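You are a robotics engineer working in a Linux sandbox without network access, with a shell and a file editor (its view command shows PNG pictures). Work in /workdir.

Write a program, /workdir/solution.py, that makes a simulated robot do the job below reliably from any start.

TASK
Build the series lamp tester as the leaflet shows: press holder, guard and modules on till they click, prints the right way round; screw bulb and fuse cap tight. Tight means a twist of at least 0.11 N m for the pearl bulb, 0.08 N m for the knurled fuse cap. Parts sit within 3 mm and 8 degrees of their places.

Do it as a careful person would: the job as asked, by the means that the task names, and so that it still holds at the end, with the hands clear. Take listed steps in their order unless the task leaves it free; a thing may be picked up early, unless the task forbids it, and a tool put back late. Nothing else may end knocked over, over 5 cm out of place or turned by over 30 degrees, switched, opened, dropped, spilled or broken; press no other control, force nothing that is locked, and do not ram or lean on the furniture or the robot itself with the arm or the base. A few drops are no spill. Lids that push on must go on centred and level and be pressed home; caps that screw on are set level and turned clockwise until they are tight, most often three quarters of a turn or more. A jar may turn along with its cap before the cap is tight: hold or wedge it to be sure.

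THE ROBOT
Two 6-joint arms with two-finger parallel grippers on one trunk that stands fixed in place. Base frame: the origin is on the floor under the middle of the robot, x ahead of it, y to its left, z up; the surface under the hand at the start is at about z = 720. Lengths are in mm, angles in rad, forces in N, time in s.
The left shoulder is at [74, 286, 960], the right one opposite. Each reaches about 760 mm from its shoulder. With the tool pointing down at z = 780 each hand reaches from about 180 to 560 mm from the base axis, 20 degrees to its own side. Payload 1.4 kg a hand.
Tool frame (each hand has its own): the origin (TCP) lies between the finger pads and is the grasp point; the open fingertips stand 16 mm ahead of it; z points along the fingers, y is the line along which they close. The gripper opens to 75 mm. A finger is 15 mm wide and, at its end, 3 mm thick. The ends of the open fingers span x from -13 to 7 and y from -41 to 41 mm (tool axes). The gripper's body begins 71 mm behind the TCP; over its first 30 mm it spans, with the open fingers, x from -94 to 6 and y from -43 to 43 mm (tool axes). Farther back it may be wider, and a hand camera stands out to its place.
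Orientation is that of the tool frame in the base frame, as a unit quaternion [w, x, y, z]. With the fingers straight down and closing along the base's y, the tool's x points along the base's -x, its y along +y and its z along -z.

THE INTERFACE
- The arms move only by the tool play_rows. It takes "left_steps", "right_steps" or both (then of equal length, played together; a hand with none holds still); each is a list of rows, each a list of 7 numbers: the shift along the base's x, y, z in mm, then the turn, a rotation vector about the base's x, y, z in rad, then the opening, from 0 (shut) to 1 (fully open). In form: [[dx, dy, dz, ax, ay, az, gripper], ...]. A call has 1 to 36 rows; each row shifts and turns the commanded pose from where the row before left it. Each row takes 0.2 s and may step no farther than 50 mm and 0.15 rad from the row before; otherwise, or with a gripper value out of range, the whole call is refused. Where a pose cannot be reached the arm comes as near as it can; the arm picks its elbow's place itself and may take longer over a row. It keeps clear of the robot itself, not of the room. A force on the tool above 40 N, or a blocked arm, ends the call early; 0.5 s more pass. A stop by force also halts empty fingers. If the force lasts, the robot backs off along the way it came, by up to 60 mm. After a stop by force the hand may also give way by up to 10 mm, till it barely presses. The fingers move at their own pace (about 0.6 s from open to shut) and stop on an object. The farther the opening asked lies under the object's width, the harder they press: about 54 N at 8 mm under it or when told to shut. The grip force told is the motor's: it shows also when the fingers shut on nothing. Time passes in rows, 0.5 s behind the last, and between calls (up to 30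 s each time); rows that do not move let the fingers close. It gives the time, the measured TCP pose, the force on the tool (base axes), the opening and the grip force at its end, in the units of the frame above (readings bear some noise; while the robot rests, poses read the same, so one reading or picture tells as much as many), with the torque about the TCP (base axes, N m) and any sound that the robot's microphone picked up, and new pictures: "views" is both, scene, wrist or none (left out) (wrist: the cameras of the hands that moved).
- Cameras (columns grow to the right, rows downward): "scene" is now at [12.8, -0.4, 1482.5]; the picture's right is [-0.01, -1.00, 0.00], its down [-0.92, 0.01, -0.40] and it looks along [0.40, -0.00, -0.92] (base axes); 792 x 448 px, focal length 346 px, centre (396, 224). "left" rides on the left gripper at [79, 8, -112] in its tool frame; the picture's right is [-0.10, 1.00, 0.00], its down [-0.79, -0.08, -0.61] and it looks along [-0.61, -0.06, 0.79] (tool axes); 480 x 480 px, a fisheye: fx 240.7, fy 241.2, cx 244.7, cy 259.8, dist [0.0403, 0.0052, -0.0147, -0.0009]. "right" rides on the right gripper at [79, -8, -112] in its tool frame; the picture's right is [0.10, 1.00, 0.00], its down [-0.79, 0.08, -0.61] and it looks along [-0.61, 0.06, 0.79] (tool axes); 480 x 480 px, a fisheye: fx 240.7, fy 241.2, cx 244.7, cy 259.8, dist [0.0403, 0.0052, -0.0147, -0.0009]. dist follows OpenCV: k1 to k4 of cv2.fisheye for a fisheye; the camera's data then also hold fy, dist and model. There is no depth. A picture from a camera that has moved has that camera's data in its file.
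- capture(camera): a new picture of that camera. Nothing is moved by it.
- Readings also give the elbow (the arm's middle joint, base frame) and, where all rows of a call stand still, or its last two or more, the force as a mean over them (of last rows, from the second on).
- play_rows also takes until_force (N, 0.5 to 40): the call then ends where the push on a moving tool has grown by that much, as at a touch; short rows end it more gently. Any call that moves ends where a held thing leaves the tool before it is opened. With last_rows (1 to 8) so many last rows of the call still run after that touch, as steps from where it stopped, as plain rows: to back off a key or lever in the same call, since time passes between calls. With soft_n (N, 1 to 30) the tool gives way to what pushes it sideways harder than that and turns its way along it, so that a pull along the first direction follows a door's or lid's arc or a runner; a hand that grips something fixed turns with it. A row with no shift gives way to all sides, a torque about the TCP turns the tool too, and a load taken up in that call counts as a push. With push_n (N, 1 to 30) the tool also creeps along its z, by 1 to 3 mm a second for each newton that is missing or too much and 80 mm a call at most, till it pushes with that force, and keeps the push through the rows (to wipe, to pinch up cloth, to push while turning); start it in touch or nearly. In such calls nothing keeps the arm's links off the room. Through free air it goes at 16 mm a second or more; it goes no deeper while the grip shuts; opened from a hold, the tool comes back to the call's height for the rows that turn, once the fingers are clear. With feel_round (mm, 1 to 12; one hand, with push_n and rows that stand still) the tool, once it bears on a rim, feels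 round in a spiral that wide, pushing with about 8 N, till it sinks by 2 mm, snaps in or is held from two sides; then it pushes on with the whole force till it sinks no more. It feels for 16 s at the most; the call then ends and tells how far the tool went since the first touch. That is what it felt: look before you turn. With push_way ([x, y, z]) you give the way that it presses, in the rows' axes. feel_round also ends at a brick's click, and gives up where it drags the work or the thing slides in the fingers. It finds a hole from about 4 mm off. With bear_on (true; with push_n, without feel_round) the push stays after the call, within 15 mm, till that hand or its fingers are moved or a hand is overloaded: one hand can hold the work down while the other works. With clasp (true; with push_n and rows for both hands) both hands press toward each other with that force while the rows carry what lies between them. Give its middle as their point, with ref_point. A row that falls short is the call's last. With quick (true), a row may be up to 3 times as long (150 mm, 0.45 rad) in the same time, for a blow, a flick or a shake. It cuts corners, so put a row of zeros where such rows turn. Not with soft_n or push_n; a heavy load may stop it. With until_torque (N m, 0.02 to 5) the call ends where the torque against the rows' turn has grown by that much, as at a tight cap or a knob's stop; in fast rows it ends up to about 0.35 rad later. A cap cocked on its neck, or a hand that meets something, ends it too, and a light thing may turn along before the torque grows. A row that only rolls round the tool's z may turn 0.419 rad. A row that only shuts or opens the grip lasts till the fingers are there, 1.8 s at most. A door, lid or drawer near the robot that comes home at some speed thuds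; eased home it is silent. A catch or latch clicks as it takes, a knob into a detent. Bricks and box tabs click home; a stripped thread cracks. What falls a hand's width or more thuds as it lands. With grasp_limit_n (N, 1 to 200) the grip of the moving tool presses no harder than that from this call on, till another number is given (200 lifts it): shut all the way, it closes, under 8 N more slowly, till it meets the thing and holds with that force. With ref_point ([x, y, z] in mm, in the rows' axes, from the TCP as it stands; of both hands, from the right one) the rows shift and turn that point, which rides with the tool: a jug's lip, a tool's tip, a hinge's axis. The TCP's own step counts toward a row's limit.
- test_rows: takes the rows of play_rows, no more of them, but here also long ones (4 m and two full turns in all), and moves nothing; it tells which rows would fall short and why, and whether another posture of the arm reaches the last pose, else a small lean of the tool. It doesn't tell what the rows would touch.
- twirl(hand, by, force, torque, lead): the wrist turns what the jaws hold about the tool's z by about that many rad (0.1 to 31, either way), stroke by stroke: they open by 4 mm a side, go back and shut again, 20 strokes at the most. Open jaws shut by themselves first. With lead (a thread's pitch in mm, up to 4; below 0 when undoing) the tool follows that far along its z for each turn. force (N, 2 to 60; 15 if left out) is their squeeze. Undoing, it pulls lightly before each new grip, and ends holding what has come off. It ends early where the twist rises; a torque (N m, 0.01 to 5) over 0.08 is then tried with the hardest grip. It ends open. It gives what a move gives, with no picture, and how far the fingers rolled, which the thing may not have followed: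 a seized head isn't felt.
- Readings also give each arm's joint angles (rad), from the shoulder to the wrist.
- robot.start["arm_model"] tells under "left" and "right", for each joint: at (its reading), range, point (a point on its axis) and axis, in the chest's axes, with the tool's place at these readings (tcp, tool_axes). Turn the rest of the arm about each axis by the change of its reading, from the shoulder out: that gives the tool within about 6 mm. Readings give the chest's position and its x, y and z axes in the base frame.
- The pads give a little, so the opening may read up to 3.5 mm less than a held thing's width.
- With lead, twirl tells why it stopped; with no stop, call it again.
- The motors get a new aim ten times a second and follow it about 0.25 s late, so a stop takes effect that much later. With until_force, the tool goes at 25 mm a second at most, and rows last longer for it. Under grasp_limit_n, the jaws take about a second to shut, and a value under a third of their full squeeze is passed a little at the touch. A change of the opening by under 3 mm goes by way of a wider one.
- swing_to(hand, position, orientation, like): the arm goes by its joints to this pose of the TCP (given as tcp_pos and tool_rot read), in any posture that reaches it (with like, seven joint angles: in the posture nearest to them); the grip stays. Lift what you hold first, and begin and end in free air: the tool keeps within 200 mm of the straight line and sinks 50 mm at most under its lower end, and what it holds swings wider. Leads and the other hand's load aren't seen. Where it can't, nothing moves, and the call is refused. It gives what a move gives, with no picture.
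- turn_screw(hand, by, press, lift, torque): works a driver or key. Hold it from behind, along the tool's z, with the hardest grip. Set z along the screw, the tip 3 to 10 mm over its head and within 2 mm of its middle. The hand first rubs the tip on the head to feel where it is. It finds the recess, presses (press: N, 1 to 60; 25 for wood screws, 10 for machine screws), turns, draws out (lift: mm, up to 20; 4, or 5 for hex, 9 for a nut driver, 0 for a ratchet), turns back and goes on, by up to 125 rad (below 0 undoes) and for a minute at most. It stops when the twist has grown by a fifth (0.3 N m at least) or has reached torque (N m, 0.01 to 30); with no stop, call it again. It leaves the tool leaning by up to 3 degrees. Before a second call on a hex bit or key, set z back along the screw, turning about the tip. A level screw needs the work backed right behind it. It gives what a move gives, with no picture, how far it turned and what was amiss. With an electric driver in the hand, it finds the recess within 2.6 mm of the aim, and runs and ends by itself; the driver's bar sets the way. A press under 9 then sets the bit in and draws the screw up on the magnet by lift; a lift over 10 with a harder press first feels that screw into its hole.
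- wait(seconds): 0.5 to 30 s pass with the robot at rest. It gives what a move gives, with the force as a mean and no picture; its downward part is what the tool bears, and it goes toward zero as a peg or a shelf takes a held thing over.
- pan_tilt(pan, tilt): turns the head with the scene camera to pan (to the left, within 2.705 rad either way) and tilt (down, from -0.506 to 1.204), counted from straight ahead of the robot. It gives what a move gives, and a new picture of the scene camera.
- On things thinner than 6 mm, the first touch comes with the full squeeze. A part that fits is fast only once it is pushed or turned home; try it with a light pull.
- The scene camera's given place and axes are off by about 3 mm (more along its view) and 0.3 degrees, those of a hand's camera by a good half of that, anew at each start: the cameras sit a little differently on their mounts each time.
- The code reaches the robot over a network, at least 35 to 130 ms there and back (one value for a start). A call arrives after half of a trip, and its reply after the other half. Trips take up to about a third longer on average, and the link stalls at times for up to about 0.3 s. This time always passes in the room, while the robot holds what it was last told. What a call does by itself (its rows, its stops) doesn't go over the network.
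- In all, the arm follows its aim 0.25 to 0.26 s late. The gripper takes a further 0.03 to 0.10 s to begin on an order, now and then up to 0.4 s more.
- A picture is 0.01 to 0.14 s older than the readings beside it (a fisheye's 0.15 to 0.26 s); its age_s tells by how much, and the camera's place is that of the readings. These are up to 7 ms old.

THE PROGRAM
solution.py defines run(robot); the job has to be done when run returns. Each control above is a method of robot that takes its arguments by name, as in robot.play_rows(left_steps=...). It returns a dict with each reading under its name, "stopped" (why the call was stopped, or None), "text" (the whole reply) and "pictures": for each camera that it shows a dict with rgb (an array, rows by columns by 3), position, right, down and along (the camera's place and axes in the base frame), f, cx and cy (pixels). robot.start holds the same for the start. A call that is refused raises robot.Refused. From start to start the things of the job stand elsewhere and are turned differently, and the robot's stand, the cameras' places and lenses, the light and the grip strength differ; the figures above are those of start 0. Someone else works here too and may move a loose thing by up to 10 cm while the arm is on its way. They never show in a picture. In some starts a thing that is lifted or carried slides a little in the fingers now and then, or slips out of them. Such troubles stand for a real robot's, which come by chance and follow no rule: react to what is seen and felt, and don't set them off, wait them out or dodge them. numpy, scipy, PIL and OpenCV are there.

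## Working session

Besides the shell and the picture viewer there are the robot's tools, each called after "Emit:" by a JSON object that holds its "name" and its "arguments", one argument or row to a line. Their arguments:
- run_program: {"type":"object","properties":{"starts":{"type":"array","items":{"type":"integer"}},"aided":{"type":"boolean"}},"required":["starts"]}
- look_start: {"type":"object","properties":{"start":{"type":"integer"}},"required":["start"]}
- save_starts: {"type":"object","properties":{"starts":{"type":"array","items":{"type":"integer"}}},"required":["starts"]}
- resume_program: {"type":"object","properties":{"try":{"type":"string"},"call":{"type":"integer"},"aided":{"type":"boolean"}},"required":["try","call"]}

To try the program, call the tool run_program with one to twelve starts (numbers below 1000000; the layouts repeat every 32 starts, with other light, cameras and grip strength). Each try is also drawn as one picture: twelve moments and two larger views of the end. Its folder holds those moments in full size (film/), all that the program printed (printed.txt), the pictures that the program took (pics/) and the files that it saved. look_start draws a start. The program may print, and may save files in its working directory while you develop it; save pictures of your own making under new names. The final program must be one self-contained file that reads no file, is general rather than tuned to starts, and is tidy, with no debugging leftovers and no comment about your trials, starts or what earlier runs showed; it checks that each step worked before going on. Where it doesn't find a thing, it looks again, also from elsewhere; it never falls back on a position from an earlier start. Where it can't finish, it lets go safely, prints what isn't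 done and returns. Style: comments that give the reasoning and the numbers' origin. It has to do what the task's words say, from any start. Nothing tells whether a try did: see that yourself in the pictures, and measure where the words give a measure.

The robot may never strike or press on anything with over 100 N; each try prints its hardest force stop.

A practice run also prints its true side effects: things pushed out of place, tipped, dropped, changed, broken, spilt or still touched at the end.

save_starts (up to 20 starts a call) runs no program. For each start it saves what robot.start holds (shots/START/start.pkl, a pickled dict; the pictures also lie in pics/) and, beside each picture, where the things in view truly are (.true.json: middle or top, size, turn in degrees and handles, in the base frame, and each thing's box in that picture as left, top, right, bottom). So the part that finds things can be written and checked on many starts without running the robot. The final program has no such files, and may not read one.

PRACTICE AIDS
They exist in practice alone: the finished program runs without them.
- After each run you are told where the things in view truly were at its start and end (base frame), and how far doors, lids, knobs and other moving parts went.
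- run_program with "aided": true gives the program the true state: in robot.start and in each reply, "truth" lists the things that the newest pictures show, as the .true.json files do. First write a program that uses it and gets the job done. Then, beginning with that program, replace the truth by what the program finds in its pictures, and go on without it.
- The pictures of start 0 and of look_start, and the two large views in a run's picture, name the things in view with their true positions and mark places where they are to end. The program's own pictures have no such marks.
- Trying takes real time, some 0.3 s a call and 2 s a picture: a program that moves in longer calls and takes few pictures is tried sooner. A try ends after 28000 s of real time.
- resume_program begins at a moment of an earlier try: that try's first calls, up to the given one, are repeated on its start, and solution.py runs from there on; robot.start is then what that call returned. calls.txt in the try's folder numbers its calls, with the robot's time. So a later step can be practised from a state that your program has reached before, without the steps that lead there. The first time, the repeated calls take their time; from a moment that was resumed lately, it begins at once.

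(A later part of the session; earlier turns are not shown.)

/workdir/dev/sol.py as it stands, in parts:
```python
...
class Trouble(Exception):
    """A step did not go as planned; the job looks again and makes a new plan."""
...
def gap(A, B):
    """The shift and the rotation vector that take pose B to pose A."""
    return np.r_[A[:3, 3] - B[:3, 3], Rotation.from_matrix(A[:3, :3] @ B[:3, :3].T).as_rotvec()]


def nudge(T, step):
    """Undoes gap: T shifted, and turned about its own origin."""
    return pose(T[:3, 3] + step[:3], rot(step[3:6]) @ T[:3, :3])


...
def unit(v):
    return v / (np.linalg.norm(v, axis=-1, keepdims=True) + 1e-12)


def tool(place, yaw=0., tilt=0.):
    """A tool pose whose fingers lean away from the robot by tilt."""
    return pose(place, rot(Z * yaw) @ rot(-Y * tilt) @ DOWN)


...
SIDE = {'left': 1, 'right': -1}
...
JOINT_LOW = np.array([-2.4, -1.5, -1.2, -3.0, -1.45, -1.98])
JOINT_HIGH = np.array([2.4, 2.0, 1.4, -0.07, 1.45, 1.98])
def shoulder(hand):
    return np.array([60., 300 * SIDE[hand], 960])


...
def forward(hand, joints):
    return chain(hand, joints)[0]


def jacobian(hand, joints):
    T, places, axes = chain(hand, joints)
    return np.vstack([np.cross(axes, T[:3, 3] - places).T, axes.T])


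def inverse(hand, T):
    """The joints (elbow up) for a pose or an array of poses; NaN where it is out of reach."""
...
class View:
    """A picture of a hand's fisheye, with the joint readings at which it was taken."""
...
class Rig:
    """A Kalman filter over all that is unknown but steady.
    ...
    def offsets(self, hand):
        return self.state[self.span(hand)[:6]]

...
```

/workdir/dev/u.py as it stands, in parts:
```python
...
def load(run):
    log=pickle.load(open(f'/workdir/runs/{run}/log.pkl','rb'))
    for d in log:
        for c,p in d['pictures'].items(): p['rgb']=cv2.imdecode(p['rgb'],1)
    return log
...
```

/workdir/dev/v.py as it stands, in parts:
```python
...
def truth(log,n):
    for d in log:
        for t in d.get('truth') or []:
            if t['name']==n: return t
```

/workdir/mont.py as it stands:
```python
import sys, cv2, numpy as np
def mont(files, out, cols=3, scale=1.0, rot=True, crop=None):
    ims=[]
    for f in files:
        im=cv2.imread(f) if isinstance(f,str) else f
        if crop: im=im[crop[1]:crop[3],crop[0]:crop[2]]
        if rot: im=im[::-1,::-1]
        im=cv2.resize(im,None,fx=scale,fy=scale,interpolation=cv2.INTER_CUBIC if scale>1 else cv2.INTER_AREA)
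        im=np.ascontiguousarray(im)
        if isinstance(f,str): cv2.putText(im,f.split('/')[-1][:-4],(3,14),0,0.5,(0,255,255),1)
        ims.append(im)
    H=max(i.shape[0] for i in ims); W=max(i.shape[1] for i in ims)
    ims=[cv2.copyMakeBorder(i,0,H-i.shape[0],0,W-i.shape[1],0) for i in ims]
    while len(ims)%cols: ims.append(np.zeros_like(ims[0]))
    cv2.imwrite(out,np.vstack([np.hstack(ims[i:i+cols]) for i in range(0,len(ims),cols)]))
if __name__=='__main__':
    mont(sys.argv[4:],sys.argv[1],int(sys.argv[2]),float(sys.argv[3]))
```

```bash
cd /workdir && cat src/p5_bench.py dev/u.py dev/c1.py dev/c4.py
```

```text
# --------------------------------------------------------------------------------- the bench

class Bench:
    """What is known of the things on the table, and the ways of finding them in pictures."""

    def __init__(self):
        self.rig = Rig()
        self.table_shade = {}       # for each hand's camera
        self.found = []             # the landmarks that have been seen
        self.fitted = []            # the parts that are in the case
        self.loose = {}             # the poses of the other parts, by name

    def shape(self, landmark):
        if landmark != 'case':
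            return LEAFLET if landmark == 'leaflet' else PAD
        shape = CASE + [FUSE_TUBE]
        for part in PARTS:
            if part in self.fitted:
                shape += placed(part.shape, pose(part.seat))
            elif part.hole:
                shape.append(mark(part.hole, part.seat[:2] + (0,), 'dark'))
        return shape

    def fixtures(self, but=None):
        return [solid for name in self.found if name != but for solid in placed(self.shape(name), self.rig.landmark(name))]

    def parts(self, but=None):
        return [solid for part in PARTS if part.name in self.loose and part is not but
                for solid in placed(part.shape, self.loose[part.name])]

    def seat(self, part):
        return self.rig.landmark('case') @ pose(part.seat)

    def floor(self, points):
        """The height of the table, pad or panel under each point."""
        height = np.full(points.shape[:-1], TABLE)
        for name in set(self.found) - {'leaflet'}:
            T = self.rig.landmark(name)
            height[self.shape(name)[0].distance(carry(inv(T), points) * [1, 1, 0] - Z) < 0] = T[2, 3]
        return height

    def sight(self, view, name, least=.4):
        """Fits a landmark near where it is expected, if at least that share of it is in sight."""
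        view.camera = self.rig.camera(view.hand, view.joints)
        shape, guess, cov = self.shape(name), self.rig.landmark(name), self.rig.expect(view, name)
        view = view.without(self.parts() + self.fixtures(but=name) * (name == 'leaflet'))
        scenery = self.fixtures(but=name) if 'pad' in name else ()
        if view.sees(view.edges(shape, guess, scenery)[1]).sum() < least * len(view.edges(shape, guess)[1]) + 20:
            return Fit(guess)
        shifts = [np.arange(-n, n + 1) * 16 for n in np.minimum(np.sqrt(np.diag(cov)[:2]) // 7, 2)]
        return best_fit(view, shape, guess, cov, [pose(shift) @ guess for shift in grid(*shifts).reshape(-1, 3)], scenery, 7)

    def track(self, view, name, least=.4):
        """Learns from the landmark if the view shows it where it is expected."""
        found = self.sight(view, name, least)
        if found.score > .75:
            self.rig.learn(view, name, found)
        return found.score > .75

    def rough_place(self, views, masks, name, places, yaws):
        """The pose at which the landmark's face best covers the masks, with a margin round it that doesn't."""
        def votes(points):
            pixels = [view.project(points) for view in views]
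            # A miss weighs three hits, or poses that put more of it in sight would win.
            return sum(view.sees(p) * (4. * sample(mask, p, cv2.INTER_NEAREST) - 3) for view, mask, p in zip(views, masks, pixels))
        face = self.shape(name)[0]
        inside = carry(face.frame, grid(*(np.linspace(-.45, .45, 6) * size for size in face.size)).reshape(-1, 3))
        margin = carry(face.frame, outline(tuple(np.add(face.size, 36)), sum(face.size) / 14)[0])
        places = places[votes(places + inside.mean(0)) > 0]
        if not len(places):
            return None
        merits = np.array([votes(places[:, None] + carry(turn(Z * yaw), inside)).mean(1)
                           - votes(places[:, None] + carry(turn(Z * yaw), margin)).mean(1) for yaw in yaws])
        yaw, place = np.unravel_index(merits.argmax(), merits.shape)
        return pose(places[place], rot(Z * yaws[yaw]))

    def find_landmarks(self, views):
        """Finds the case, the pads beside it and the leaflet behind it, and calibrates the arms on them."""
        for hand in set(SIDE) - set(self.table_shade):
            pixels = [(view, view.project(grid(range(250, 700, 10), range(-480, 481, 10), TABLE)))
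                      for view in views if view.hand == hand]
            self.table_shade[hand] = np.median(np.vstack([sample(view.shades, p)[view.sees(p)] for view, p in pixels]), 0)
        self.found = []
        for name in LANDMARKS:
            x, y, _ = self.rig.landmark('case')[:3, 3]
            xs, ys, height, yaws = {
                'case': ((330, 720), (-350, 350), PANEL, range(-45, 46, 5)),
                'left pad': ((280, 720), (y + 150, 600), TABLE + 20, range(-85, 91, 7)),
                'right pad': ((280, 720), (-600, y - 150), TABLE + 20, range(-85, 91, 7)),
                'leaflet': ((x + 70, x + 350), (y - 300, y + 300), TABLE, range(-24, 25, 4))}[name]
            if name == 'leaflet':           # it has the wall's colour, but is full of drawings
                masks = [view.busy for view in views]
                open_views = [view.without(self.fixtures()) for view in views]
            else:
                masks = [view.colours(self.table_shade[view.hand])[self.shape(name)[0].colour] for view in views]
                open_views = views
            places = grid(np.arange(*xs, 12), np.arange(*ys, 12), height).reshape(-1, 3)
            T = self.rough_place(open_views, masks, name, places, np.radians(yaws))
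            if T is None:
                continue
            self.rig.put(name, T, 5 if 'pad' in name else .2)
            if name == 'leaflet':           # it is only kept clear of, so its best picture will do
                found, view = max(((self.sight(view, name), view) for view in views), key=lambda pair: pair[0].score)
                if found.score > .6:
                    self.rig.learn(view, name, found)
                self.found.append(name)
                continue
            # The fullest views come first; the others get a second turn once those have narrowed things down.
            waiting = sorted(views, key=lambda view: -view.sees(view.edges(self.shape(name), T)[1]).sum())
            for least in (.6, .35):
                waiting = [view for view in waiting if not self.track(view, name, least)]
            if len(waiting) < len(views):
                self.found.append(name)
            for view in views:
                view.camera = self.rig.camera(view.hand, view.joints)

    def bare(self, view):
        """The view with all masked out that known things account for, but for the pads' tops."""
        pads = [name for name in self.found if 'pad' in name]
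        view = view.without([solid for name in set(self.found) - set(pads)
                             for solid in placed(self.shape(name)[:2], self.rig.landmark(name))], 7)
        view = view.without(self.parts(), 6)
        for name in pads:
            points = carry(self.rig.landmark(name), PAD[0].hull())
            top = carry(self.rig.landmark(name), PAD[1].hull() * .92)
            view.free = view.free * (view.silhouette(top) | ~view.silhouette(points, 7))
        return view

    def spots(self, views, colours, colour):
        """Places 30 mm apart at which all views show something unknown of this colour."""
        points = grid(np.arange(210, 750, 3), np.arange(-540, 540, 3))
        points[..., 2] = self.floor(points)
        seen = filled = 0
        for view, masks in zip(views, colours):
            pixels = view.project(points + 6 * Z)
            clear = view.sees(pixels) & (np.linalg.norm(points - view.camera[:3, 3], axis=-1) < 480)
            seen += clear
            filled += clear * sample(spread(view.busy * masks[colour], 5), pixels, cv2.INTER_NEAREST)
        active = filled > .7 * seen
        tiles, counts = np.unique(np.c_[np.argwhere(active) // 10, points[active][:, 2]], axis=0, return_counts=True)
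        return [np.array([223.5 + 30 * i, -526.5 + 30 * j, z]) for i, j, z in tiles[counts > 2]]

    def match(self, views, colours, part, T, scenery):
        """Slides the part's edges about pose T.  Returns the best share of them that finds edges and colours, and where."""
        shifts = grid(*[np.arange(-21, 22, 3)] * 2)
        middle, total, weight = carry(T, part.middle), 0, 0
        for view, masks in zip(views, colours):
            _, pixels, normals, names = view.edges(part.shape, T, scenery)
            width = view.free.shape[1]
            slide = (view.project(middle + shifts) - view.project(middle)).round().astype(int)[..., None, :] @ [1, width]
            on, inside = (slide + p.round().astype(int) @ [1, width] for p in (pixels, pixels - 1.5 * normals))
            way = np.round(np.arctan2(normals[:, 1], normals[:, 0]) * 8 / np.pi).astype(int) % 8
            free = view.free.take(on, mode='clip')
            hits = view.strokes.take(on + way * view.free.size, mode='clip') * free
            for name in set(names):
                hits[..., names == name] *= masks[name].take(inside[..., names == name], mode='clip')
            total += hits.sum(-1) / (len(pixels) + 1)
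            weight += free.sum(-1) / (len(pixels) + 1)
        merit = total / (weight + .25)
        best = np.unravel_index(merit.argmax(), merit.shape)
        return merit[best], pose(shifts[best]) @ T

    def candidates(self, views, part, tumbled=False):
        """Where the part may be, as fits, the likeliest first."""
        colours = {view: view.colours(self.table_shade[view.hand]) for view in views}
        spots = self.spots([self.bare(view) for view in views], colours.values(), part.shape[0].colour)
        rests = part.rests() if tumbled else part.rests()[:1]
        rough = []
        for spot in spots:
            scenery = [solid for solid in self.fixtures() + self.parts() if solid.distance(spot) < 80]
            nearest = [view for view in views if view.sees(view.project(spot + 15 * Z))
                       and not hidden(scenery, spot + 15 * Z, view.camera[:3, 3])]
            nearest = sorted(nearest, key=lambda view: np.linalg.norm(view.camera[:3, 3] - spot))[:3]
            for rest in rests + [pose(-Z * part.sunk)] * (part.sunk > 0 and spot[2] > TABLE):
                yaws = np.radians(np.arange(0, 360 / (len(part.symmetry) if abs(rest[2, 2]) > .99 else 1), 15))
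                rough += [self.match(nearest, [colours[view] for view in nearest], part, pose(spot) @ turn(Z * yaw) @ rest, scenery)
                          + (nearest, scenery) for yaw in yaws if nearest]
        found = []
        for merit, T, nearest, scenery in sorted(rough, key=lambda entry: -entry[0]):
            if len(found) == 8:
                break
            if distance(scenery, carry(T, part.middle)) < -1 or any(
                    np.all(abs(gap(T, other)) < [8, 8, 8, .4, .4, .4]) for _, other in found):
                continue
            fits = [fit(view, part.shape, T, doubt([4, 4, 1.5, .02, .02, .1]), (4, 3, 2), scenery=scenery, spacing=2) for view in nearest]
            score = sum(f.score * f.count for f in fits) / (sum(f.count for f in fits) + 10)
            found.append(((merit, score), max(fits, key=lambda f: f.score * f.count).pose))
        return sorted(found, key=lambda entry: -entry[0][0] * entry[0][1])


import sys,pickle,glob,time; sys.path.insert(0,'/workdir')
from mont import mont
from sol import *
np.set_printoptions(linewidth=200,suppress=True,precision=2)
def load(run):
    log=pickle.load(open(f'/workdir/runs/{run}/log.pkl','rb'))
    for d in log:
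        for c,p in d['pictures'].items(): p['rgb']=cv2.imdecode(p['rgb'],1)
    return log
def qread(d,h):
    w,x,y,z=d[h+'_tool_rot']; return inverse(h,pose(d[h+'_tcp_pos'],Rotation.from_quat([x,y,z,w]).as_matrix()))
def mkview(d,rig,h=None):
    h=h or d['hand']; return View(d['pictures'][h],h,qread(d,h),d[h+'_grip_width'],rig)
TN={'voltmeter':'voltmeter','switch':'switch module','outlet':'outlet module','fuse':'beige fuse','fuse cap':'knurled fuse cap','lamp holder':'lamp holder','bulb':'pearl bulb','guard':'bulb guard','case':'tester case','left pad':'lamp parts pad','right pad':'module pad','leaflet':'lamp tester leaflet'}
PN={p.name:p for p in PARTS}
def truths(log):
    T={}
    for d in log:
        for t in d.get('truth') or []: T.setdefault(t['name'],t)
    return {k:T[n] for k,n in TN.items() if n in T}
def tpose(n,t):
    R=rot(Z*np.radians(t['yaw']+90)); c=t['centre'][:2]
    if n=='case': return pose(c+[770],R)
    if 'pad' in n: return pose(c+[t['foot_top_z'][1]],R)
    if n=='leaflet': return pose(c+[720],R)@pose([-96,0,0])
    return pose(c+[t['foot_top_z'][0]],R)
def fmt(g): return f"{g[:3].round(1)} {np.degrees(g[3:]).round(1)}"
def draw(view,items,scale=2,box=None,g=.7):
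    im=cv2.resize((255*(view.lens['rgb'][...,::-1]/255.)**g).astype(np.uint8),None,fx=scale,fy=scale,interpolation=cv2.INTER_CUBIC)
    for shape,T in items:
        p=view.edges(shape,T)[1]
        for q,m in zip(p,view.sees(p)):
            if np.all(abs(q)<2000): cv2.circle(im,tuple(int(a) for a in np.round(((q+.5)*scale-.5)*16)),10,(0,255,255) if m else (255,0,0),-1,cv2.LINE_AA,4)
    if box:
        c=np.round((p.min(0)+p.max(0))/2*scale).astype(int); r=int(box*scale)
        im=cv2.copyMakeBorder(im,r,r,r,r,0)[max(0,c[1]):max(0,c[1])+2*r,max(0,c[0]):max(0,c[0])+2*r]
    return im
SURVEYS=sorted(p.split('/')[-1] for p in glob.glob('/workdir/runs/013_*'))
def survey(run):
    log=load(run); rig=Rig()
    return rig,[mkview(d,rig) for d in log if d['tag']=='survey' and d['hand'] in d['pictures']],truths(log)
from u import *
from multiprocessing import Pool
cv2.setNumThreads(1)
BAD={'013_start27':6,'013_start25':6,'013_start16':2,'013_start9':6}
def one(run):
    t0=time.time(); rig,views,tr=survey(run); b=Bench(); b.rig=rig
    if run in BAD: views.pop(BAD[run])
    old=b.sight; line=[]
    def sight(v,n,l=.4):
        f=old(v,n,l); 
        if f.count and n=='leaflet': line.append(f'{n[:3]}{views.index(v)}:{f.score:.2f}/{f.count}')
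        return f
    b.sight=sight; b.find_landmarks(views); del b.sight
    D=tpose('case',tr['case'])@inv(rig.landmark('case'))
    print(run,round(time.time()-t0,1),b.found,*line,'\n    ',fmt(gap(rig.landmark('case'),tpose('case',tr['case']))),*[n+' '+fmt(gap(D@rig.landmark(n),tpose(n,tr[n]))) for n in b.found[1:] if n in tr])
    return b
if __name__=='__main__':
    pickle.dump(dict(zip(SURVEYS,Pool(2).map(one,SURVEYS))),open('benches.pkl','wb'))
from c1 import *
B=pickle.load(open('benches.pkl','rb'))
def one(run):
    t0=time.time(); _,views,tr=survey(run); b=B[run]
    if run in BAD: views.pop(BAD[run])
    for v in views: v.camera=b.rig.camera(v.hand,v.joints); v.busy
    D=tpose('case',tr['case'])@inv(b.rig.landmark('case')); out=[]
    old=b.spots; N=[]
    def spots(*a): r=old(*a); N.append(len(r)); return r
    b.spots=spots
    for n in ('guard','lamp holder','bulb','voltmeter','outlet','switch','fuse cap','fuse'):
        p=PN[n]; C=b.candidates(views,p); good=bad=None
        for m,T in C:
            W=D@T; d={k:np.linalg.norm(W[:2,3]-t['centre'][:2]) for k,t in tr.items() if k in PN}
            if d[n]<22:
                if not good: good=f'{m[0]:.2f},{m[1]:.2f}'; b.loose[n]=T; ye=np.degrees(gap(W,tpose(n,tr[n]))[5]); good+=f' y{ye:.0f}'*(len(p.width)==2)
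            elif not bad: k=min(d,key=d.get); bad=f'{m[0]:.2f},{m[1]:.2f} '+(k[:5] if d[k]<35 else str(W[:3,3].round().astype(int)))
        out.append(f'{n[-6:]} {good}/{bad};')
    print(run[4:],N,round(time.time()-t0),'\n   ',*out,flush=True)
if __name__=='__main__': Pool(2).map(one,SURVEYS,1)
```

```bash
cd /workdir && cat src/build.py dev/core.py dev/exp2.py mont.py solution.py
```

```text
import glob
open('/workdir/dev/sol.py','w').write(''.join(open(f).read() for f in sorted(glob.glob('/workdir/src/p*.py'))).rstrip()+'\n')
from k import *
from see import *
import pickle,time
TABLE=720.;PANEL=770.
LAG=np.array([4,13,9.5,8.5,8,7])/1000
LO=np.array([-2.4,-1.5,-1.2,-3.0,-1.45,-1.98]);HI=np.array([2.4,2.0,1.4,-0.07,1.45,1.98])
def tool(p,yaw=0,tilt=0): return pose(p,Rz(yaw)@Ry(-tilt)@DOWN)
def up(T,dz): return pose(T[:3,3]+[0,0,dz],T[:3,:3])
def gap(A,B): return np.r_[A[:3,3]-B[:3,3],rotvec(A[:3,:3]@B[:3,:3].T)]
def yaw_of(T): return np.arctan2(T[1,0],T[0,0])
HOLES={'lamp':((35,),(12,68,0)),'volts':((31,45),(30,-22,0)),'mains':((28,22),(-33,2,0)),'out':((24,45),(-33,-66,0))}
def case_shape(skip=()):
    return Shape(marks=[(s,c,DARK) for k,(s,c) in HOLES.items() if k not in skip],solids=[((130,230),(0,0),-10,0,ANY,'t')],step=3)
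class Rig:
    def __init__(s):
        s.x=np.zeros(21); s.P=np.zeros((21,21))
        for h,i in (('left',0),('right',9)):
            H=np.eye(6)/.045**2
            for p in ([400,0,800],[400,300,800],[280,200,950]):
                J=jac(h,ik(h,tool(np.array(p)*[1,1 if h=='left' else -1,1],0,.3)))[:3]; H+=J.T@J/7.**2
            s.P[i:i+6,i:i+6]=np.linalg.inv(H); s.P[i+6:i+9,i+6:i+9]=np.eye(3)*1.6**2
        s.P[18:,18:]=np.diag([30,30,.1])**2
    def offset(s,h,x=None): return (s.x if x is None else x)[:6] if h=='left' else (s.x if x is None else x)[9:15]
    def mount(s,h,x=None):
        x=s.x if x is None else x
        return mount(h)@pose(x[6:9] if h=='left' else x[15:18])
    def case(s,x=None):
        x=s.x if x is None else x
        return pose([x[18],x[19],PANEL],Rz(x[20]))
    def camera(s,h,q,x=None): return fk(h,q+s.offset(h,x))@s.mount(h,x)
    def learn(s,h,q,seen,cov):
        f=lambda x:gap(s.camera(h,q,x)@seen,s.case(x))
        J=jac(h,q); R=cov+np.diag([.7,.7,.7,.002,.002,.004])**2
        x=s.x
        for _ in range(3):
            r=f(x); H=np.stack([(f(x+1e-4*e)-r)/1e-4 for e in np.eye(21)],1)
            K=s.P@H.T@np.linalg.inv(H@s.P@H.T+R); x=s.x+K@(-r-H@(s.x-x))
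        s.x=x; s.P=s.P-K@H@s.P
class Arm:
    def __init__(s,job,h):
        s.job=job;s.h=h;s.cmd=T_read(h,job.r);s.opening=75.;s.unsure=np.zeros(6,bool)
    @property
    def q(s): return ik(s.h,T_read(s.h,s.job.r))
    @property
    def T(s): return fk(s.h,s.q+s.job.rig.offset(s.h))
    @property
    def width(s): return s.job.r[s.h+'_grip_width']
    def joints(s,T):
        q=ik(s.h,T)
        return None if q is None else q-s.job.rig.offset(s.h)
    def can(s,T,m=0.):
        q=s.joints(T); return q is not None and bool(np.all(q>LO+m) and np.all(q<HI-m))
    def play(s,poses,still=1,look=False,tag='',**kw):
        rows=[];g=float(np.clip(s.opening/75,0,1))
        for T in poses: rows.append([*map(float,gap(T,s.cmd)),g]); s.cmd=T
        rows+=[[0.]*6+[g]]*still
        return s.job.call('play_rows',tag,s.h,**{s.h+'_steps':rows},views='wrist' if look else 'none',**kw)
    def go(s,T,look=False,pace=1.,still=1,tag='',free=True,**kw):
        q0,q1=s.q,s.joints(T); A,B=fk(s.h,q0),fk(s.h,q1); g=gap(B,A)
        n=int(np.ceil(max(np.linalg.norm(g[:3])/30,np.linalg.norm(g[3:])/.10,np.abs(q1-q0).max()/.12,.1)/pace))
        lead=ik(s.h,s.cmd)-q0; last=q0; poses=[]
        for t in np.arange(1,n+1)/n:
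            q=q0+t*(q1-q0); L=ik(s.h,pose(A[:3,3]+t*g[:3],fk(s.h,q)[:3,:3]))
            if L is not None and np.all(L>LO) and np.all(L<HI): q=L
            d=q-last; last=q; w=np.clip(abs(d)/.003,0,1); lead=lead*(1-w)+w*LAG*np.sign(d)
            poses.append(fk(s.h,q+lead))
        while len(poses)>30: s.play(poses[:30],0); poses=poses[30:]
        r=s.play(poses,still,look,tag,**kw)
        if r['stopped']: s.lost()
        elif free:
            q=s.q; act=ik(s.h,s.cmd)-q; m=(abs(q-q0)>.012)&(abs(lead)>.9*LAG)
            s.cmd=fk(s.h,q+act+np.where(m,np.where(s.unsure,1,.4)*(lead-act),0)); s.unsure=s.unsure&~m
        return r
    def lost(s): s.cmd=fk(s.h,s.q); s.unsure=np.ones(6,bool)
    def grip(s,w,look=False,still=2,**kw):
        s.opening=w; return s.play([],still,look,'grip',**kw)
    def view(s):
        r=s.job.r
        if s.h not in r['pictures']: r=s.job.call('capture','cap',s.h,camera=s.h)
        M=s.job.rig.mount(s.h); v=View(r['pictures'][s.h],s.T@M,M,s.width); v.q=s.q; return v
class Job:
    def __init__(s,robot):
        s.robot=robot;s.r=robot.start;s.rig=Rig();s.log=[];s.t0=time.time()
        s.arms={h:Arm(s,h) for h in BASE}; s.truth={t['name']:t for t in s.r.get('truth') or []}
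    def call(s,fn,tag,h,**kw):
        r=getattr(s.robot,fn)(**kw); s.r={**s.r,**r}; s.r['pictures']=r.get('pictures') or {}
        for t in r.get('truth') or []: s.truth[t['name']]=t
        d={k:v for k,v in s.r.items() if k not in('pictures','arm_model')}; d.update(tag=tag,hand=h,cmd=s.arms[h].cmd,wall=time.time()-s.t0,rig=s.rig.x.copy(),fn=fn,kw=kw)
        d['pictures']={c:dict(p,rgb=cv2.imencode('.png',p['rgb'])[1]) for c,p in s.r['pictures'].items()}
        s.log.append(d)
        extra=[l for l in r['text'].split('\n') if not l.startswith(('time_s','left','right','chest','head','stops so far'))]
        if r.get('stopped') or extra: print(f'   [{len(s.log)} {tag}]',r.get('stopped'),extra)
        return s.r
    def save(s): pickle.dump(s.log,open('log.pkl','wb'))
    def see_case(s,arm,skip=(),first=False):
        v=arm.view(); T=s.rig.case(); sh=case_shape(skip)
        if first:
            best=None
            for dx in (-14,0,14):
              for dy in (-14,0,14):
                A,i=fit(v,sh,T,[30,30,8,.06,.06,.06],(10,7,5,3,2),start=[dx,dy,0,0,0,0])
                if best is None or i['score']>best[1]['score']: best=A,i
            A,i=best
        else: A,i=fit(v,sh,T,[5,5,5,.03,.03,.03],(8,5,3,2,2))
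        if i['score']>.7: s.rig.learn(arm.h,v.q,inv(v.C)@A,i['cov'][:6,:6])
        print('case',round(i['score'],2),i['n'],gap(A,T)[:3].round(1),np.degrees(gap(A,T)[3:]).round(1))
        return A
def least(arm,p,yaw=0,t0=0,dz=0):
    for t in np.arange(t0,0.9,0.03):
        if arm.can(tool(p,yaw,t),.02) and arm.can(up(tool(p,yaw,t),dz),.02): return tool(p,yaw,t)
from exp import *
KP=np.array([80,80,80,10,10,10.])
HALF=np.array([4,14,5.5,5.5,6,5])/1000
def note(r): return [l for l in r['text'].split('\n') if not l.startswith(('time_s','left','right','chest','head'))]
def land(arm,T,look=False,tag='land'):
    q=arm.joints(T)
    if np.linalg.norm(gap(T,arm.T)[:3])>12 or np.linalg.norm(gap(T,arm.T)[3:])>.04: arm.go(T,still=0)
    pat=[1.5,1.5,-1.3,-1.3,1.1,1.1,-.9,-.9,.7,.7,0]
    r=arm.play([fk(arm.h,q+a*np.maximum(HALF,.007)*[.7,1,-1,1,1,1]) for a in pat],1,look,tag)
    if r['stopped']: arm.lost()
    else: arm.cmd=fk(arm.h,q+(1 if arm.unsure.any() else .5)*(arm.q-q)); arm.unsure[:]=False
def J_(arm,q=None):
    J=jac(arm.h,arm.q if q is None else q); J[:3]/=1000; return J
def load_q(arm,q,F): return J_(arm,q).T@np.r_[F,0,0,0][:6]/KP
def push(arm,F,n=4,look=False,tag='push',q=None,**kw):
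    q0=ik(arm.h,arm.cmd); q=arm.q if q is None else q; q1=q+load_q(arm,q,F)
    r=arm.play([fk(arm.h,q0+t*(q1-q0)) for t in np.arange(1,n+1)/n],2,look,tag,**kw)
    if r['stopped']: arm.lost()
    return r
def st(j,arm,n,tag=''):
    t=j.truth[n]; c=j.truth['tester case']; r=j.r; h=arm.h
    print(f"  {tag} t={r['time_s']} tcp {r[h+'_tcp_pos']} F {r.get(h+'_wrist_force')} M {r[h+'_ft_torque']} w {arm.width} | {n[:6]} {np.subtract(t['centre'],c['centre'])[:2]} z {t['centre'][2]} {t['foot_top_z']} yaw {t['yaw']} tilt {t['tilt']} case {c['centre'][:2]} {c['yaw']}")
def tpick(j,arm,n,tip,w,tilt,yaw=None,limit=200):
    "tip: height of the fingertips above the part's foot"
    for _ in range(3):
        P=tpose(j.truth[n]); y=yaw_of(P) if yaw is None else yaw
        G=tool(P[:3,3]+[0,0,tip+16*np.cos(tilt)]-Rz(y)@[(8*np.sin(tilt)),0,0],y,tilt); arm.opening=min(75,w+24); p=G[:3,3]
        arm.go(least(arm,[p[0],p[1],max(880,p[2]+70)],y,tilt))
        arm.go(up(G,20+max(15,j.truth[n]['size'][2]-tip)),True,tag=n+' standing')
        if np.linalg.norm(tpose(j.truth[n])[:3,3]-P[:3,3])<2: break
    sh=SH[n] if 'beige' not in n else Shape(solids=[((6,),O,14,32,ANY,'ts')],step=1)
    Q,i=best(arm.view(),sh,P,[4,4,1.,.005,.005,.01]); print(n,round(i['score'],2),i['n'],fmt(gap(Q,P)))
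    G=Q@inv(P)@G
    arm.go(G,pace=.5,tag=n+' at'); print(' at',fmt(gap(arm.T,G)))
    if np.linalg.norm(gap(arm.T,G)[:3])>1.5: land(arm,G,tag=n+' at'); print(' at',fmt(gap(arm.T,G)))
    H=inv(arm.T)@Q
    arm.grip(0,grasp_limit_n=limit); print(' width',arm.width)
    arm.go(up(G,30),pace=.5)
    arm.go(least(arm,[p[0],p[1],max(880,p[2]+60)],y,tilt),True,tag=n+' held')
    return H
def tinsert(j,arm,n,H,xy,z,yaw=0,deep=9):
    "z: foot height at the mouth"
    C=j.rig.case(); T=C@pose([*xy,z-770],Rz(yaw))@inv(H)
    arm.go(least(arm,up(T,40)[:3,3],yaw_of(T@pose([0,0,0],DOWN)),0) if 0 else up(T,40)); land(arm,up(T,8),True,'hover')
    for k in range(14):
        t=j.truth[n]; c=j.truth['tester case']; st(j,arm,n,'hover')
        e=np.r_[np.add(c['centre'][:2],xy)-t['centre'][:2],z-t['foot_top_z'][0]]
        T=pose(arm.T[:3,3]+e,T[:3,:3])
        land(arm,up(T,3),True,'near'); st(j,arm,n,'near')
        t=j.truth[n]; e=np.r_[np.add(c['centre'][:2],xy)-t['centre'][:2],z-t['foot_top_z'][0]]
        if np.abs(e[:2]).max()>(2.1 if 'bulb' in n else 1.1): continue
        T=pose(arm.T[:3,3]+e,T[:3,:3])
        arm.go(up(T,-deep),True,pace=.3,tag='down',free=False); st(j,arm,n,'down')
        if j.truth[n]['foot_top_z'][0]<z-min(4,deep-5): return T
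        arm.go(up(T,6),True,pace=.5,tag='hover',free=False)
    raise Exception('no insertion')
def click(j,arm,n,forces=(6,12,18,24,30,35)):
    for f in forces:
        r=push(arm,[0,0,-f],look=True); st(j,arm,n,f'push{f}')
        if 'snap' in r['text']: break
    push(arm,[0,0,0],look=True); st(j,arm,n,'relaxed')
    push(arm,[0,0,6],look=True); st(j,arm,n,'pull')
    push(arm,[0,0,0])
def release(j,arm,n,w):
    arm.grip(min(75,w+14)); arm.go(up(arm.T,45),True,pace=.5,tag=n+' off'); st(j,arm,n,'off')
def screw(j,arm,n,w,H,limit,strokes=24,span=1.6,steps=6):
    ax=(arm.T@H)[:3,3].copy(); T0=arm.T; h=arm.h
    def about(T,a): return pose(ax)@pose([0,0,0],Rz(a))@pose(-ax)@T
    def arc(a0,a1,dz=0,still=1,look=False,tag='arc',rate=.13):
        m=int(np.ceil(abs(a1-a0)/rate))+1; qs=np.array([arm.joints(up(about(T0,a),dz)) for a in np.linspace(a0,a1,m+1)])
        r=arm.play([fk(h,q+HALF*np.clip(d/.004,-1,1)) for q,d in zip(qs[1:],np.diff(qs,axis=0))],still,look,tag)
        if r['stopped']: arm.lost()
    a0=0; stalls=0
    for s in range(strokes):
        arm.grip(w+12,still=1); arc(a0,span/2); arm.grip(0,still=1,grasp_limit_n=limit); y0=j.truth[n]['yaw']
        A=np.linspace(span/2,-span/2,steps+1); out=[]
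        for a,b in zip(A,A[1:]):
            arc(a,b,-2,3,b==A[-1],'turn'); out.append(f"{1000*yaw_of(arm.T@inv(about(T0,b))):.0f}/{j.r[h+'_ft_torque'][2]}")
        a0=A[-1]; dy=(y0-j.truth[n]['yaw'])%360
        t=j.truth[n]; print(f'stroke {s} limit {limit} grip {j.r[h+"_grip_force"]} turned {dy} z {t["foot_top_z"]} tcp {j.r[h+"_tcp_pos"]} case {j.truth["tester case"]["centre"][:2]} {j.truth["tester case"]["yaw"]}',*out)
        T0=up(T0,-(3.6 if 'bulb' in n else 1.5)*dy/360)
        if dy<60:
            limit=limit*1.5
            if limit>90: break
import sys, cv2, numpy as np
def mont(files, out, cols=3, scale=1.0, rot=True, crop=None):
    ims=[]
    for f in files:
        im=cv2.imread(f) if isinstance(f,str) else f
        if crop: im=im[crop[1]:crop[3],crop[0]:crop[2]]
        if rot: im=im[::-1,::-1]
        im=cv2.resize(im,None,fx=scale,fy=scale,interpolation=cv2.INTER_CUBIC if scale>1 else cv2.INTER_AREA)
        im=np.ascontiguousarray(im)
        if isinstance(f,str): cv2.putText(im,f.split('/')[-1][:-4],(3,14),0,0.5,(0,255,255),1)
        ims.append(im)
    H=max(i.shape[0] for i in ims); W=max(i.shape[1] for i in ims)
    ims=[cv2.copyMakeBorder(i,0,H-i.shape[0],0,W-i.shape[1],0) for i in ims]
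    while len(ims)%cols: ims.append(np.zeros_like(ims[0]))
    cv2.imwrite(out,np.vstack([np.hstack(ims[i:i+cols]) for i in range(0,len(ims),cols)]))
if __name__=='__main__':
    mont(sys.argv[4:],sys.argv[1],int(sys.argv[2]),float(sys.argv[3]))
import sys; sys.path.insert(0,'/workdir/dev')
from exp2 import *
def run(robot):
    j=Job(robot)
    try: work(j)
    finally: j.save()
def work(j):
    L,R=j.arms['left'],j.arms['right']
    L.go(tool([300,400,950])); R.go(tool([300,-400,950]))
    for arm,s in ((R,-1),(L,1)):
        for x,y,yaw,t in ((370,390,.4,0),(550,350,0,.3),(540,110,-.3,.3),(370,90,0,0)):
            arm.go(tool([x,y*s,930],yaw*s,t),True,tag='survey')
        arm.go(tool([300,400*s,950]))
```

View /workdir/start0/pics/000_scene.png

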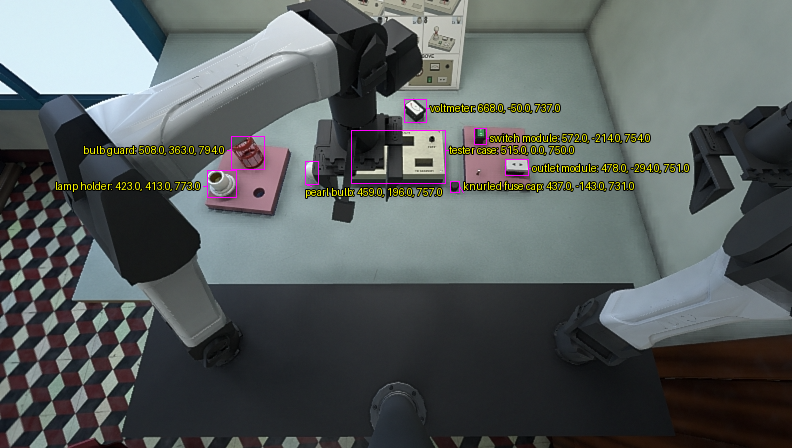

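```bash
cd /workdir && sed -i 's/\* (part.sunk > 0 and spot\[2\] > TABLE)/* bool(part.sunk and spot[2] > TABLE)/' src/p5_bench.py && python3 src/build.py && cd dev && export OPENBLAS_NUM_THREADS=1 && timeout 550 python3 c4.py
```

```text
start0 [13, 84, 82, 40, 32, 28, 24, 50] 32 
    guard 0.69,0.87/0.20,0.19 guard; holder 0.75,0.80/0.38,0.47 [763 163 720]; bulb 0.67,0.77/0.34,0.57 [758 187 718]; tmeter 0.55,0.83 y-0/None; outlet 0.46,0.77 y-0/0.26,0.54 bulb; switch 0.48,0.79 y-1/0.29,0.44 bulb; se cap 0.79,0.85/0.46,0.69 bulb; fuse 0.55,0.67/0.55,0.56 bulb;
start10 [20, 89, 87, 35, 29, 30, 27, 57] 32 
    guard 0.67,0.84/0.20,0.18 [613 346 739]; holder 0.65,0.78/0.34,0.47 [759 140 720]; bulb 0.64,0.62/0.29,0.48 [759 141 719]; tmeter 0.56,0.79 y1/0.35,0.48 outle; outlet 0.57,0.82 y-1/0.27,0.37 bulb; switch 0.50,0.81 y-1/None; se cap 0.67,0.89/0.30,0.50 [488 267 740]; fuse 0.65,0.69/0.46,0.66 outle;
start13 [23, 116, 111, 45, 36, 32, 26, 82] 55 
    guard 0.70,0.87/0.30,0.18 [595 282 720]; holder 0.69,0.88/0.33,0.46 [ 734 -257  720]; bulb 0.64,0.69/0.40,0.47 voltm; tmeter 0.70,0.74 y-0/None; outlet 0.59,0.95 y0/0.32,0.49 [ 500 -220  720]; switch 0.57,0.82 y0/None; se cap 0.77,0.90/0.30,0.33 [ 480 -223  720]; fuse 0.62,0.72/0.55,0.60 bulb;
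start11 [20, 111, 109, 67, 61, 56, 51, 79] 69 
    guard 0.70,0.81/0.17,0.23 [663 344 720]; holder 0.73,0.85/0.38,0.55 [767 190 721]; bulb 0.65,0.75/0.38,0.48 [ 756 -168  718]; tmeter 0.63,0.75 y-0/None; outlet 0.53,0.81 y0/0.33,0.41 [ 578 -131  720]; switch 0.52,0.84 y-0/0.29,0.55 [628 -98 720]; se cap 0.82,0.91/0.46,0.29 [ 200 -493  720]; fuse 0.65,0.69/0.49,0.69 [ 630 -110  720];
start14 [12, 110, 100, 60, 57, 51, 49, 86] 65 
    guard 0.33,0.42/0.21,0.25 guard; holder 0.48,0.47/0.33,0.41 voltm; bulb 0.54,0.59/0.41,0.45 voltm; tmeter 0.65,0.87 y0/0.35,0.64 outle; outlet 0.60,0.75 y-0/0.32,0.68 [291 469 720]; switch 0.59,0.83 y0/0.32,0.46 bulb; se cap 0.70,0.89/0.51,0.55 bulb; fuse 0.73,0.78/0.52,0.60 [403 117 720];
start16 [17, 108, 106, 48, 48, 49, 49, 90] 58 
    guard 0.74,0.86/0.23,0.12 [535 282 720]; holder 0.65,0.80/0.28,0.44 [ 765 -453  720]; bulb 0.49,0.48/0.29,0.42 [ 541 -209  718]; tmeter None/0.35,0.47 [ 535 -201  720]; outlet 0.27,0.50 y-1/0.27,0.48 [ 555 -408  713]; switch None/0.26,0.55 [ 434 -215  720]; se cap None/0.34,0.38 [ 551 -217  720]; fuse None/0.52,0.73 [347 248 720];
start24 [15, 104, 99, 48, 43, 44, 38, 78] 58 
    guard 0.64,0.86/0.19,0.16 [486 442 743]; holder 0.63,0.76/0.35,0.41 [633 125 719]; bulb 0.63,0.64/0.38,0.54 voltm; tmeter 0.67,0.84 y-0/0.38,0.46 outle; outlet 0.67,0.90 y0/0.29,0.49 voltm; switch 0.67,0.83 y-1/0.35,0.34 voltm; se cap 0.78,0.86/0.39,0.47 bulb; fuse 0.58,0.82/0.53,0.71 [649 318 720];
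start25 [11, 89, 90, 55, 52, 48, 42, 75] 65 
    guard 0.46,0.83/0.13,0.13 [477 182 719]; holder 0.60,0.83/0.32,0.43 [695 130 720]; bulb 0.59,0.74/0.35,0.46 [692 156 718]; tmeter 0.66,0.82 y0/None; outlet 0.62,0.87 y-1/0.34,0.64 voltm; switch 0.59,0.80 y-0/0.34,0.28 voltm; se cap 0.68,0.90/0.44,0.58 voltm; fuse 0.59,0.77/0.52,0.69 [292 171 720];
start7 [24, 88, 87, 47, 44, 40, 35, 67] 62 
    guard 0.52,0.87/0.23,0.29 guard; holder 0.60,0.67/0.30,0.34 bulb; bulb 0.61,0.65/0.39,0.42 voltm; tmeter 0.64,0.80 y0/0.32,0.29 voltm; outlet 0.63,0.88 y-0/0.22,0.49 [ 466 -115  720]; switch 0.54,0.83 y-1/None; se cap 0.82,0.89/0.44,0.48 voltm; fuse 0.67,0.67/0.50,0.66 voltm;
start27 [12, 109, 113, 62, 63, 58, 54, 87] 78 
    guard 0.40,0.37/0.18,0.21 guard; holder 0.37,0.51/0.42,0.41 [ 732 -200  720]; bulb 0.63,0.63/0.38,0.50 [718  38 717]; tmeter 0.64,0.81 y-1/None; outlet 0.55,0.85 y0/0.26,0.43 voltm; switch 0.54,0.79 y1/None; se cap 0.80,0.90/0.50,0.50 voltm; fuse 0.60,0.76/0.46,0.57 [606   2 721];
start8 [17, 104, 99, 57, 54, 49, 44, 74] 67 
    guard 0.71,0.86/0.22,0.23 guard; holder 0.66,0.82/0.37,0.38 [ 682 -270  720]; bulb 0.55,0.62/0.32,0.42 [ 683 -268  719]; tmeter 0.62,0.80 y1/0.32,0.41 outle; outlet 0.51,0.82 y0/0.33,0.48 [660  71 720]; switch 0.53,0.76 y0/None; se cap 0.55,0.77/0.53,0.69 voltm; fuse 0.64,0.82/0.54,0.73 guard;
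start9 [39, 163, 183, 141, 135, 130, 127, 161] 92 
    guard 0.66,0.88/0.24,0.21 [593 156 720]; holder 0.70,0.85/0.34,0.47 [447 551 720]; bulb 0.62,0.62/0.54,0.49 [434 550 718]; tmeter 0.49,0.69 y-2/0.39,0.30 [243 483 720]; outlet 0.50,0.86 y-180/0.43,0.57 [246 486 720]; switch 0.44,0.80 y0/0.44,0.54 [201 238 720]; se cap 0.79,0.91/0.58,0.65 [469 532 720]; fuse 0.67,0.83/0.67,0.73 [256 376 720];
```

```bash
cd /workdir && cat > src/p6_arm.py <<'EOF'
# ---------------------------------------------------------------------------------- the arms

OPEN = 75.
# Measured on the arms, joint by joint: the stiffness (N m a rad), how far a moving joint trails
# its aim, and a dying shake that is just wide enough to break each joint's friction.
STIFFNESS = np.array([80, 80, 80, 10, 10, 10.])
LAG = np.array([4, 13, 9.5, 8.5, 8, 7]) / 1000
SHAKE = np.outer([1.5, 1.5, -1.3, -1.3, 1.1, 1.1, -.9, -.9, .7, .7, 0], [4.9, 14, -7, 7, 7, 7]) / 1000


def room(joints):
    """How far the joints stay from their limits; negative where they are beyond them or NaN."""
    return np.nan_to_num(np.minimum(joints - JOINT_LOW, JOINT_HIGH - joints).min(-1), nan=-1)


class Arm:
    """One arm: its readings, and moves that make up for its soft and sticking joints."""

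    def __init__(self, robot, hand, rig):
        self.robot, self.hand, self.rig = robot, hand, rig
        self.reading = robot.start
        self.aim = self.joints              # where the joints would stand without friction
        self.adrift = np.ones(6, bool)      # the joints whose aim is only a guess
        self.opening = OPEN
        self.part = self.held = None        # the part in the fingers, and its pose in the tool's frame
        self.gripped = 0.                   # how wide that part read when it was taken
        self.clicked = False

    @property
    def joints(self):
        w, x, y, z = self.reading[self.hand + '_tool_rot']
        return inverse(self.hand, pose(self.reading[self.hand + '_tcp_pos'], Rotation.from_quat([x, y, z, w]).as_matrix()))

    @property
    def width(self):
        return self.reading[self.hand + '_grip_width']

    @property
    def pose(self):
        return self.pose_at(self.joints)

    def pose_at(self, joints):
        return forward(self.hand, joints + self.rig.offsets(self.hand))

    def solve(self, T):
        return inverse(self.hand, T) - self.rig.offsets(self.hand)

    def raised(self, T, height):
        """T lifted straight up, and leant outward about its origin if it would be out of reach."""
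        outward = unit((T[:3, 3] - shoulder(self.hand)) * [1, 1, 0])
        leant = np.array([nudge(T, np.r_[Z * height, np.cross(outward, Z) * tilt]) for tilt in np.arange(0, .7, .02)])
        return leant[np.minimum(room(self.solve(leant)), .15).argmax()]

    def play(self, path, still=1, views='none', **options):
        """Aims the joints along the path.  Returns whether the robot played it to its end."""
        steps = []
        for joints in path:
            step = gap(forward(self.hand, joints), forward(self.hand, self.aim))
            count = int(max(np.linalg.norm(step[:3]) / 45, np.linalg.norm(step[3:]) / .14)) + 1     # a row's limits
            steps += [step / count] * count
            self.aim = joints
        rows = [[*map(float, step), float(min(1, self.opening / OPEN))] for step in steps + [np.zeros(6)] * still]
        for first in range(0, len(rows), 36):
            self.reading = self.robot.play_rows(**{self.hand + '_steps': rows[first:first + 36]}, views=views, **options)
            self.clicked |= any(line.startswith('heard') and 'snap' in line for line in self.reading['text'].split('\n'))
            stopped = self.reading['stopped']
            if stopped:                     # the robot now aims at the pose it has
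                self.aim, self.adrift = self.joints, np.ones(6, bool)
            if self.part and ('left the tool' in (stopped or '') or self.width < self.gripped - 3.5):
                name, self.part = self.part.name, None
                raise Trouble(f'the {name} slipped out of the fingers')
            if stopped:
                return False
        return True

    def line(self, start, T, pace=1.):
        """Joints, row by row, that take the tool straight from those at start to pose T."""
        end = self.solve(T)
        if room(end) < -.02:
            raise Trouble('a pose is out of reach')
        A = forward(self.hand, start)
        step = gap(forward(self.hand, end), A)
        count = int(max(np.linalg.norm(step[:3]) / 30, np.linalg.norm(step[3:]) / .1, abs(end - start).max() / .12) / pace) + 1
        shares = np.arange(1, count + 1) / count
        blend = start + np.outer(shares, end - start)
        straight = inverse(self.hand, np.array([pose(A[:3, 3] + share * step[:3], forward(self.hand, joints)[:3, :3])
                                                for share, joints in zip(shares, blend)]))
        return straight if room(straight).min() > -.02 else blend

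    def follow(self, path, free=True, **options):
        """Takes the joints along the path, each aimed ahead by its lag.  free: nothing is touched."""
        start = self.joints
        lead, aims = self.aim - start, []
        for joints, step in zip(path, np.diff(np.vstack([start, path]), axis=0)):
            lead = lead + np.minimum(abs(step) / .003, 1) * (LAG * np.sign(step) - lead)
            aims.append(joints + lead)
        done = self.play(aims, **options)
        if done and free:
            # A joint that has moved trails by its lag; what it missed beyond that is sag.
            moved = (abs(self.joints - start) > .012) & (abs(lead) > .9 * LAG)
            self.aim = self.aim + moved * np.where(self.adrift, 1, .4) * (self.joints - path[-1])
            self.adrift &= ~moved
        return done

    def move(self, *poses, pace=1., free=True):
        path = [self.joints]
        for T in poses:
            path += list(self.line(path[-1], T, pace))
        if not self.follow(path[1:], free) and free:
            raise Trouble(f'the {self.hand} arm was stopped: {self.reading["stopped"]}')

    def shake(self, T):
        return self.play(self.solve(T) + SHAKE)

    def land(self, T, within):
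        """Comes to rest close to T.  A sticking joint can't make small steps, but settles near its aim when shaken."""
        if np.any(abs(gap(T, self.pose)) > [8, 8, 8, .03, .03, .03]):
            self.move(T, pace=.7)
        for _ in range(3):
            miss = gap(T, self.pose)
            if np.all(abs(miss) < [within, within, 1.2, .012, .012, .012]):
                break
            if self.shake(T):
                self.aim = self.aim + np.where(self.adrift, 1, .5) * (self.joints - self.aim)
                self.adrift[:] = False

    def push(self, force):
        """Bears straight down with this force from where the tool is, by the joints' stiffness."""
        joints = self.joints
        aim = joints - jacobian(self.hand, joints)[2] / 1000 * force / STIFFNESS
        return self.play(np.linspace(self.aim, aim, 5)[1:], still=2)

    def set_fingers(self, opening, **options):
        self.part, self.opening = None, opening
        self.play([], still=2, **options)

    def look(self):
        """A picture with the arm at rest; one taken on the move would be older than the readings."""
        for _ in range(4):
            before = self.joints
            self.play([], views='wrist')
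            if abs(self.joints - before).max() < .004:
                break
        return View(self.reading['pictures'][self.hand], self.hand, self.joints, self.width, self.rig)


EOF
cat > dev/wrap.py <<'EOF'
"dev wrapper: logs calls (with truth) while the program itself never sees the truth"
import pickle,time,cv2,sys,os
class Proxy:
    def __init__(s,robot):
        s._r=robot; s.Refused=robot.Refused; s.log=[]; s.truth={}; s.tag=''; s.t0=time.time(); s.extra=lambda:{}
        s.start=s._note('start',{},robot.start)
    def _note(s,fn,kw,r):
        for t in r.get('truth') or []: s.truth[t['name']]=t
        d={k:v for k,v in r.items() if k not in('pictures','arm_model','text')}
        hand=next((h for h in('left','right') if h+'_steps' in kw),None)
        notes=[l for l in r.get('text','').split('\n') if not l.startswith(('time_s','left','right','chest','head','stops so far'))]
        d.update(tag=s.tag,hand=hand,fn=fn,kw=kw,notes=notes,wall=time.time()-s.t0,cpu=time.process_time(),**s.extra())
        d['pictures']={c:dict(p,rgb=cv2.imencode('.png',p['rgb'])[1]) for c,p in (r.get('pictures') or {}).items() if fn!='start'}
        s.log.append(d); s.last=d
        if fn!='start' and (r.get('stopped') or notes): print(f'   [{len(s.log)-1} {s.tag}]',r.get('stopped'),notes)
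        return {k:v for k,v in r.items() if k!='truth'}
    def play_rows(s,**kw): return s._note('play_rows',kw,s._r.play_rows(**kw))
    def save(s): pickle.dump(s.log,open('log.pkl','wb'))
EOF
python3 src/build.py && cp dev/sol.py dev/sol_s.py && cat > solution.py <<'EOF'
import sys; sys.path.insert(0,'/workdir/dev')
from sol_s import *
from wrap import Proxy
def run(robot):
    r=Proxy(robot); rig=Rig(); A={h:Arm(r,h,rig) for h in SIDE}
    try:
        for h,s in SIDE.items(): A[h].move(tool([300,400*s,950]))
        for h,s in SIDE.items():
            for x,y,yaw,t in ((370,390,.4,0),(550,350,0,.3),(520,120,-.3,.3),(370,90,0,0)):
                r.tag='go'; A[h].move(tool([x,y*s,930],yaw*s,t)); r.tag='survey'; A[h].look()
            r.tag='go'; A[h].move(tool([300,400*s,950]))
    finally: r.save()
EOF
python3 - <<'EOF'
import sys; sys.path.insert(0,'/workdir/dev')
from u import *
log=load('012_start1')
import itertools
print([ (k) for k in log[0].keys()])
for d in log:
    if 'snap' in d['text']: print([l for l in d['text'].split('\n') if 'snap' in l]); break
print(open('/workdir/runs/012_start2/printed.txt').read()[-900:])
EOF
```

```text
['stopped', 'text', 'time_s', 'left_tcp_pos', 'left_tool_rot', 'left_wrist_force', 'left_ft_torque', 'left_grip_width', 'left_grip_force', 'left_joint angles', 'left_elbow', 'right_tcp_pos', 'right_tool_rot', 'right_wrist_force', 'right_ft_torque', 'right_grip_width', 'right_grip_force', 'right_joint angles', 'right_elbow', 'chest position', 'chest axes', 'head pan, tilt', 'truth', "left joints allow a turn about the tool's z of", 'tag', 'hand', 'cmd', 'wall', 'rig', 'fn', 'kw', 'pictures']
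.3,yaw=0); T=tinsert(j,arm,n,H,(12,68),770,yaw=yaw_of(tpose(j.truth[n])))
                                                        ~~~~~~~^^^^^^^^^^^^^^^^^^^^^^^^^^^^^^^^^^^^^^^^^^^^^^^^^^^^^
  File "/workdir/dev/exp2.py", line 49, in tinsert
    land(arm,up(T,3),True,'near'); st(j,arm,n,'near')
    ~~~~^^^^^^^^^^^^^^^^^^^^^^^^^
  File "/workdir/dev/exp2.py", line 7, in land
    if np.linalg.norm(gap(T,arm.T)[:3])>12 or np.linalg.norm(gap(T,arm.T)[3:])>.04: arm.go(T,still=0)
                                                                                    ~~~~~~^^^^^^^^^^^
  File "/workdir/dev/core.py", line 59, in go
    q0,q1=s.q,s.joints(T); A,B=fk(s.h,q0),fk(s.h,q1); g=gap(B,A)
                                          ~~^^^^^^^^
  File "/workdir/dev/k.py", line 23, in fk
    R=R@rot(AX[i]*q[i]); p=p+R@LINK[i]
                  ~^^^
TypeError: 'NoneType' object is not subscriptable
```

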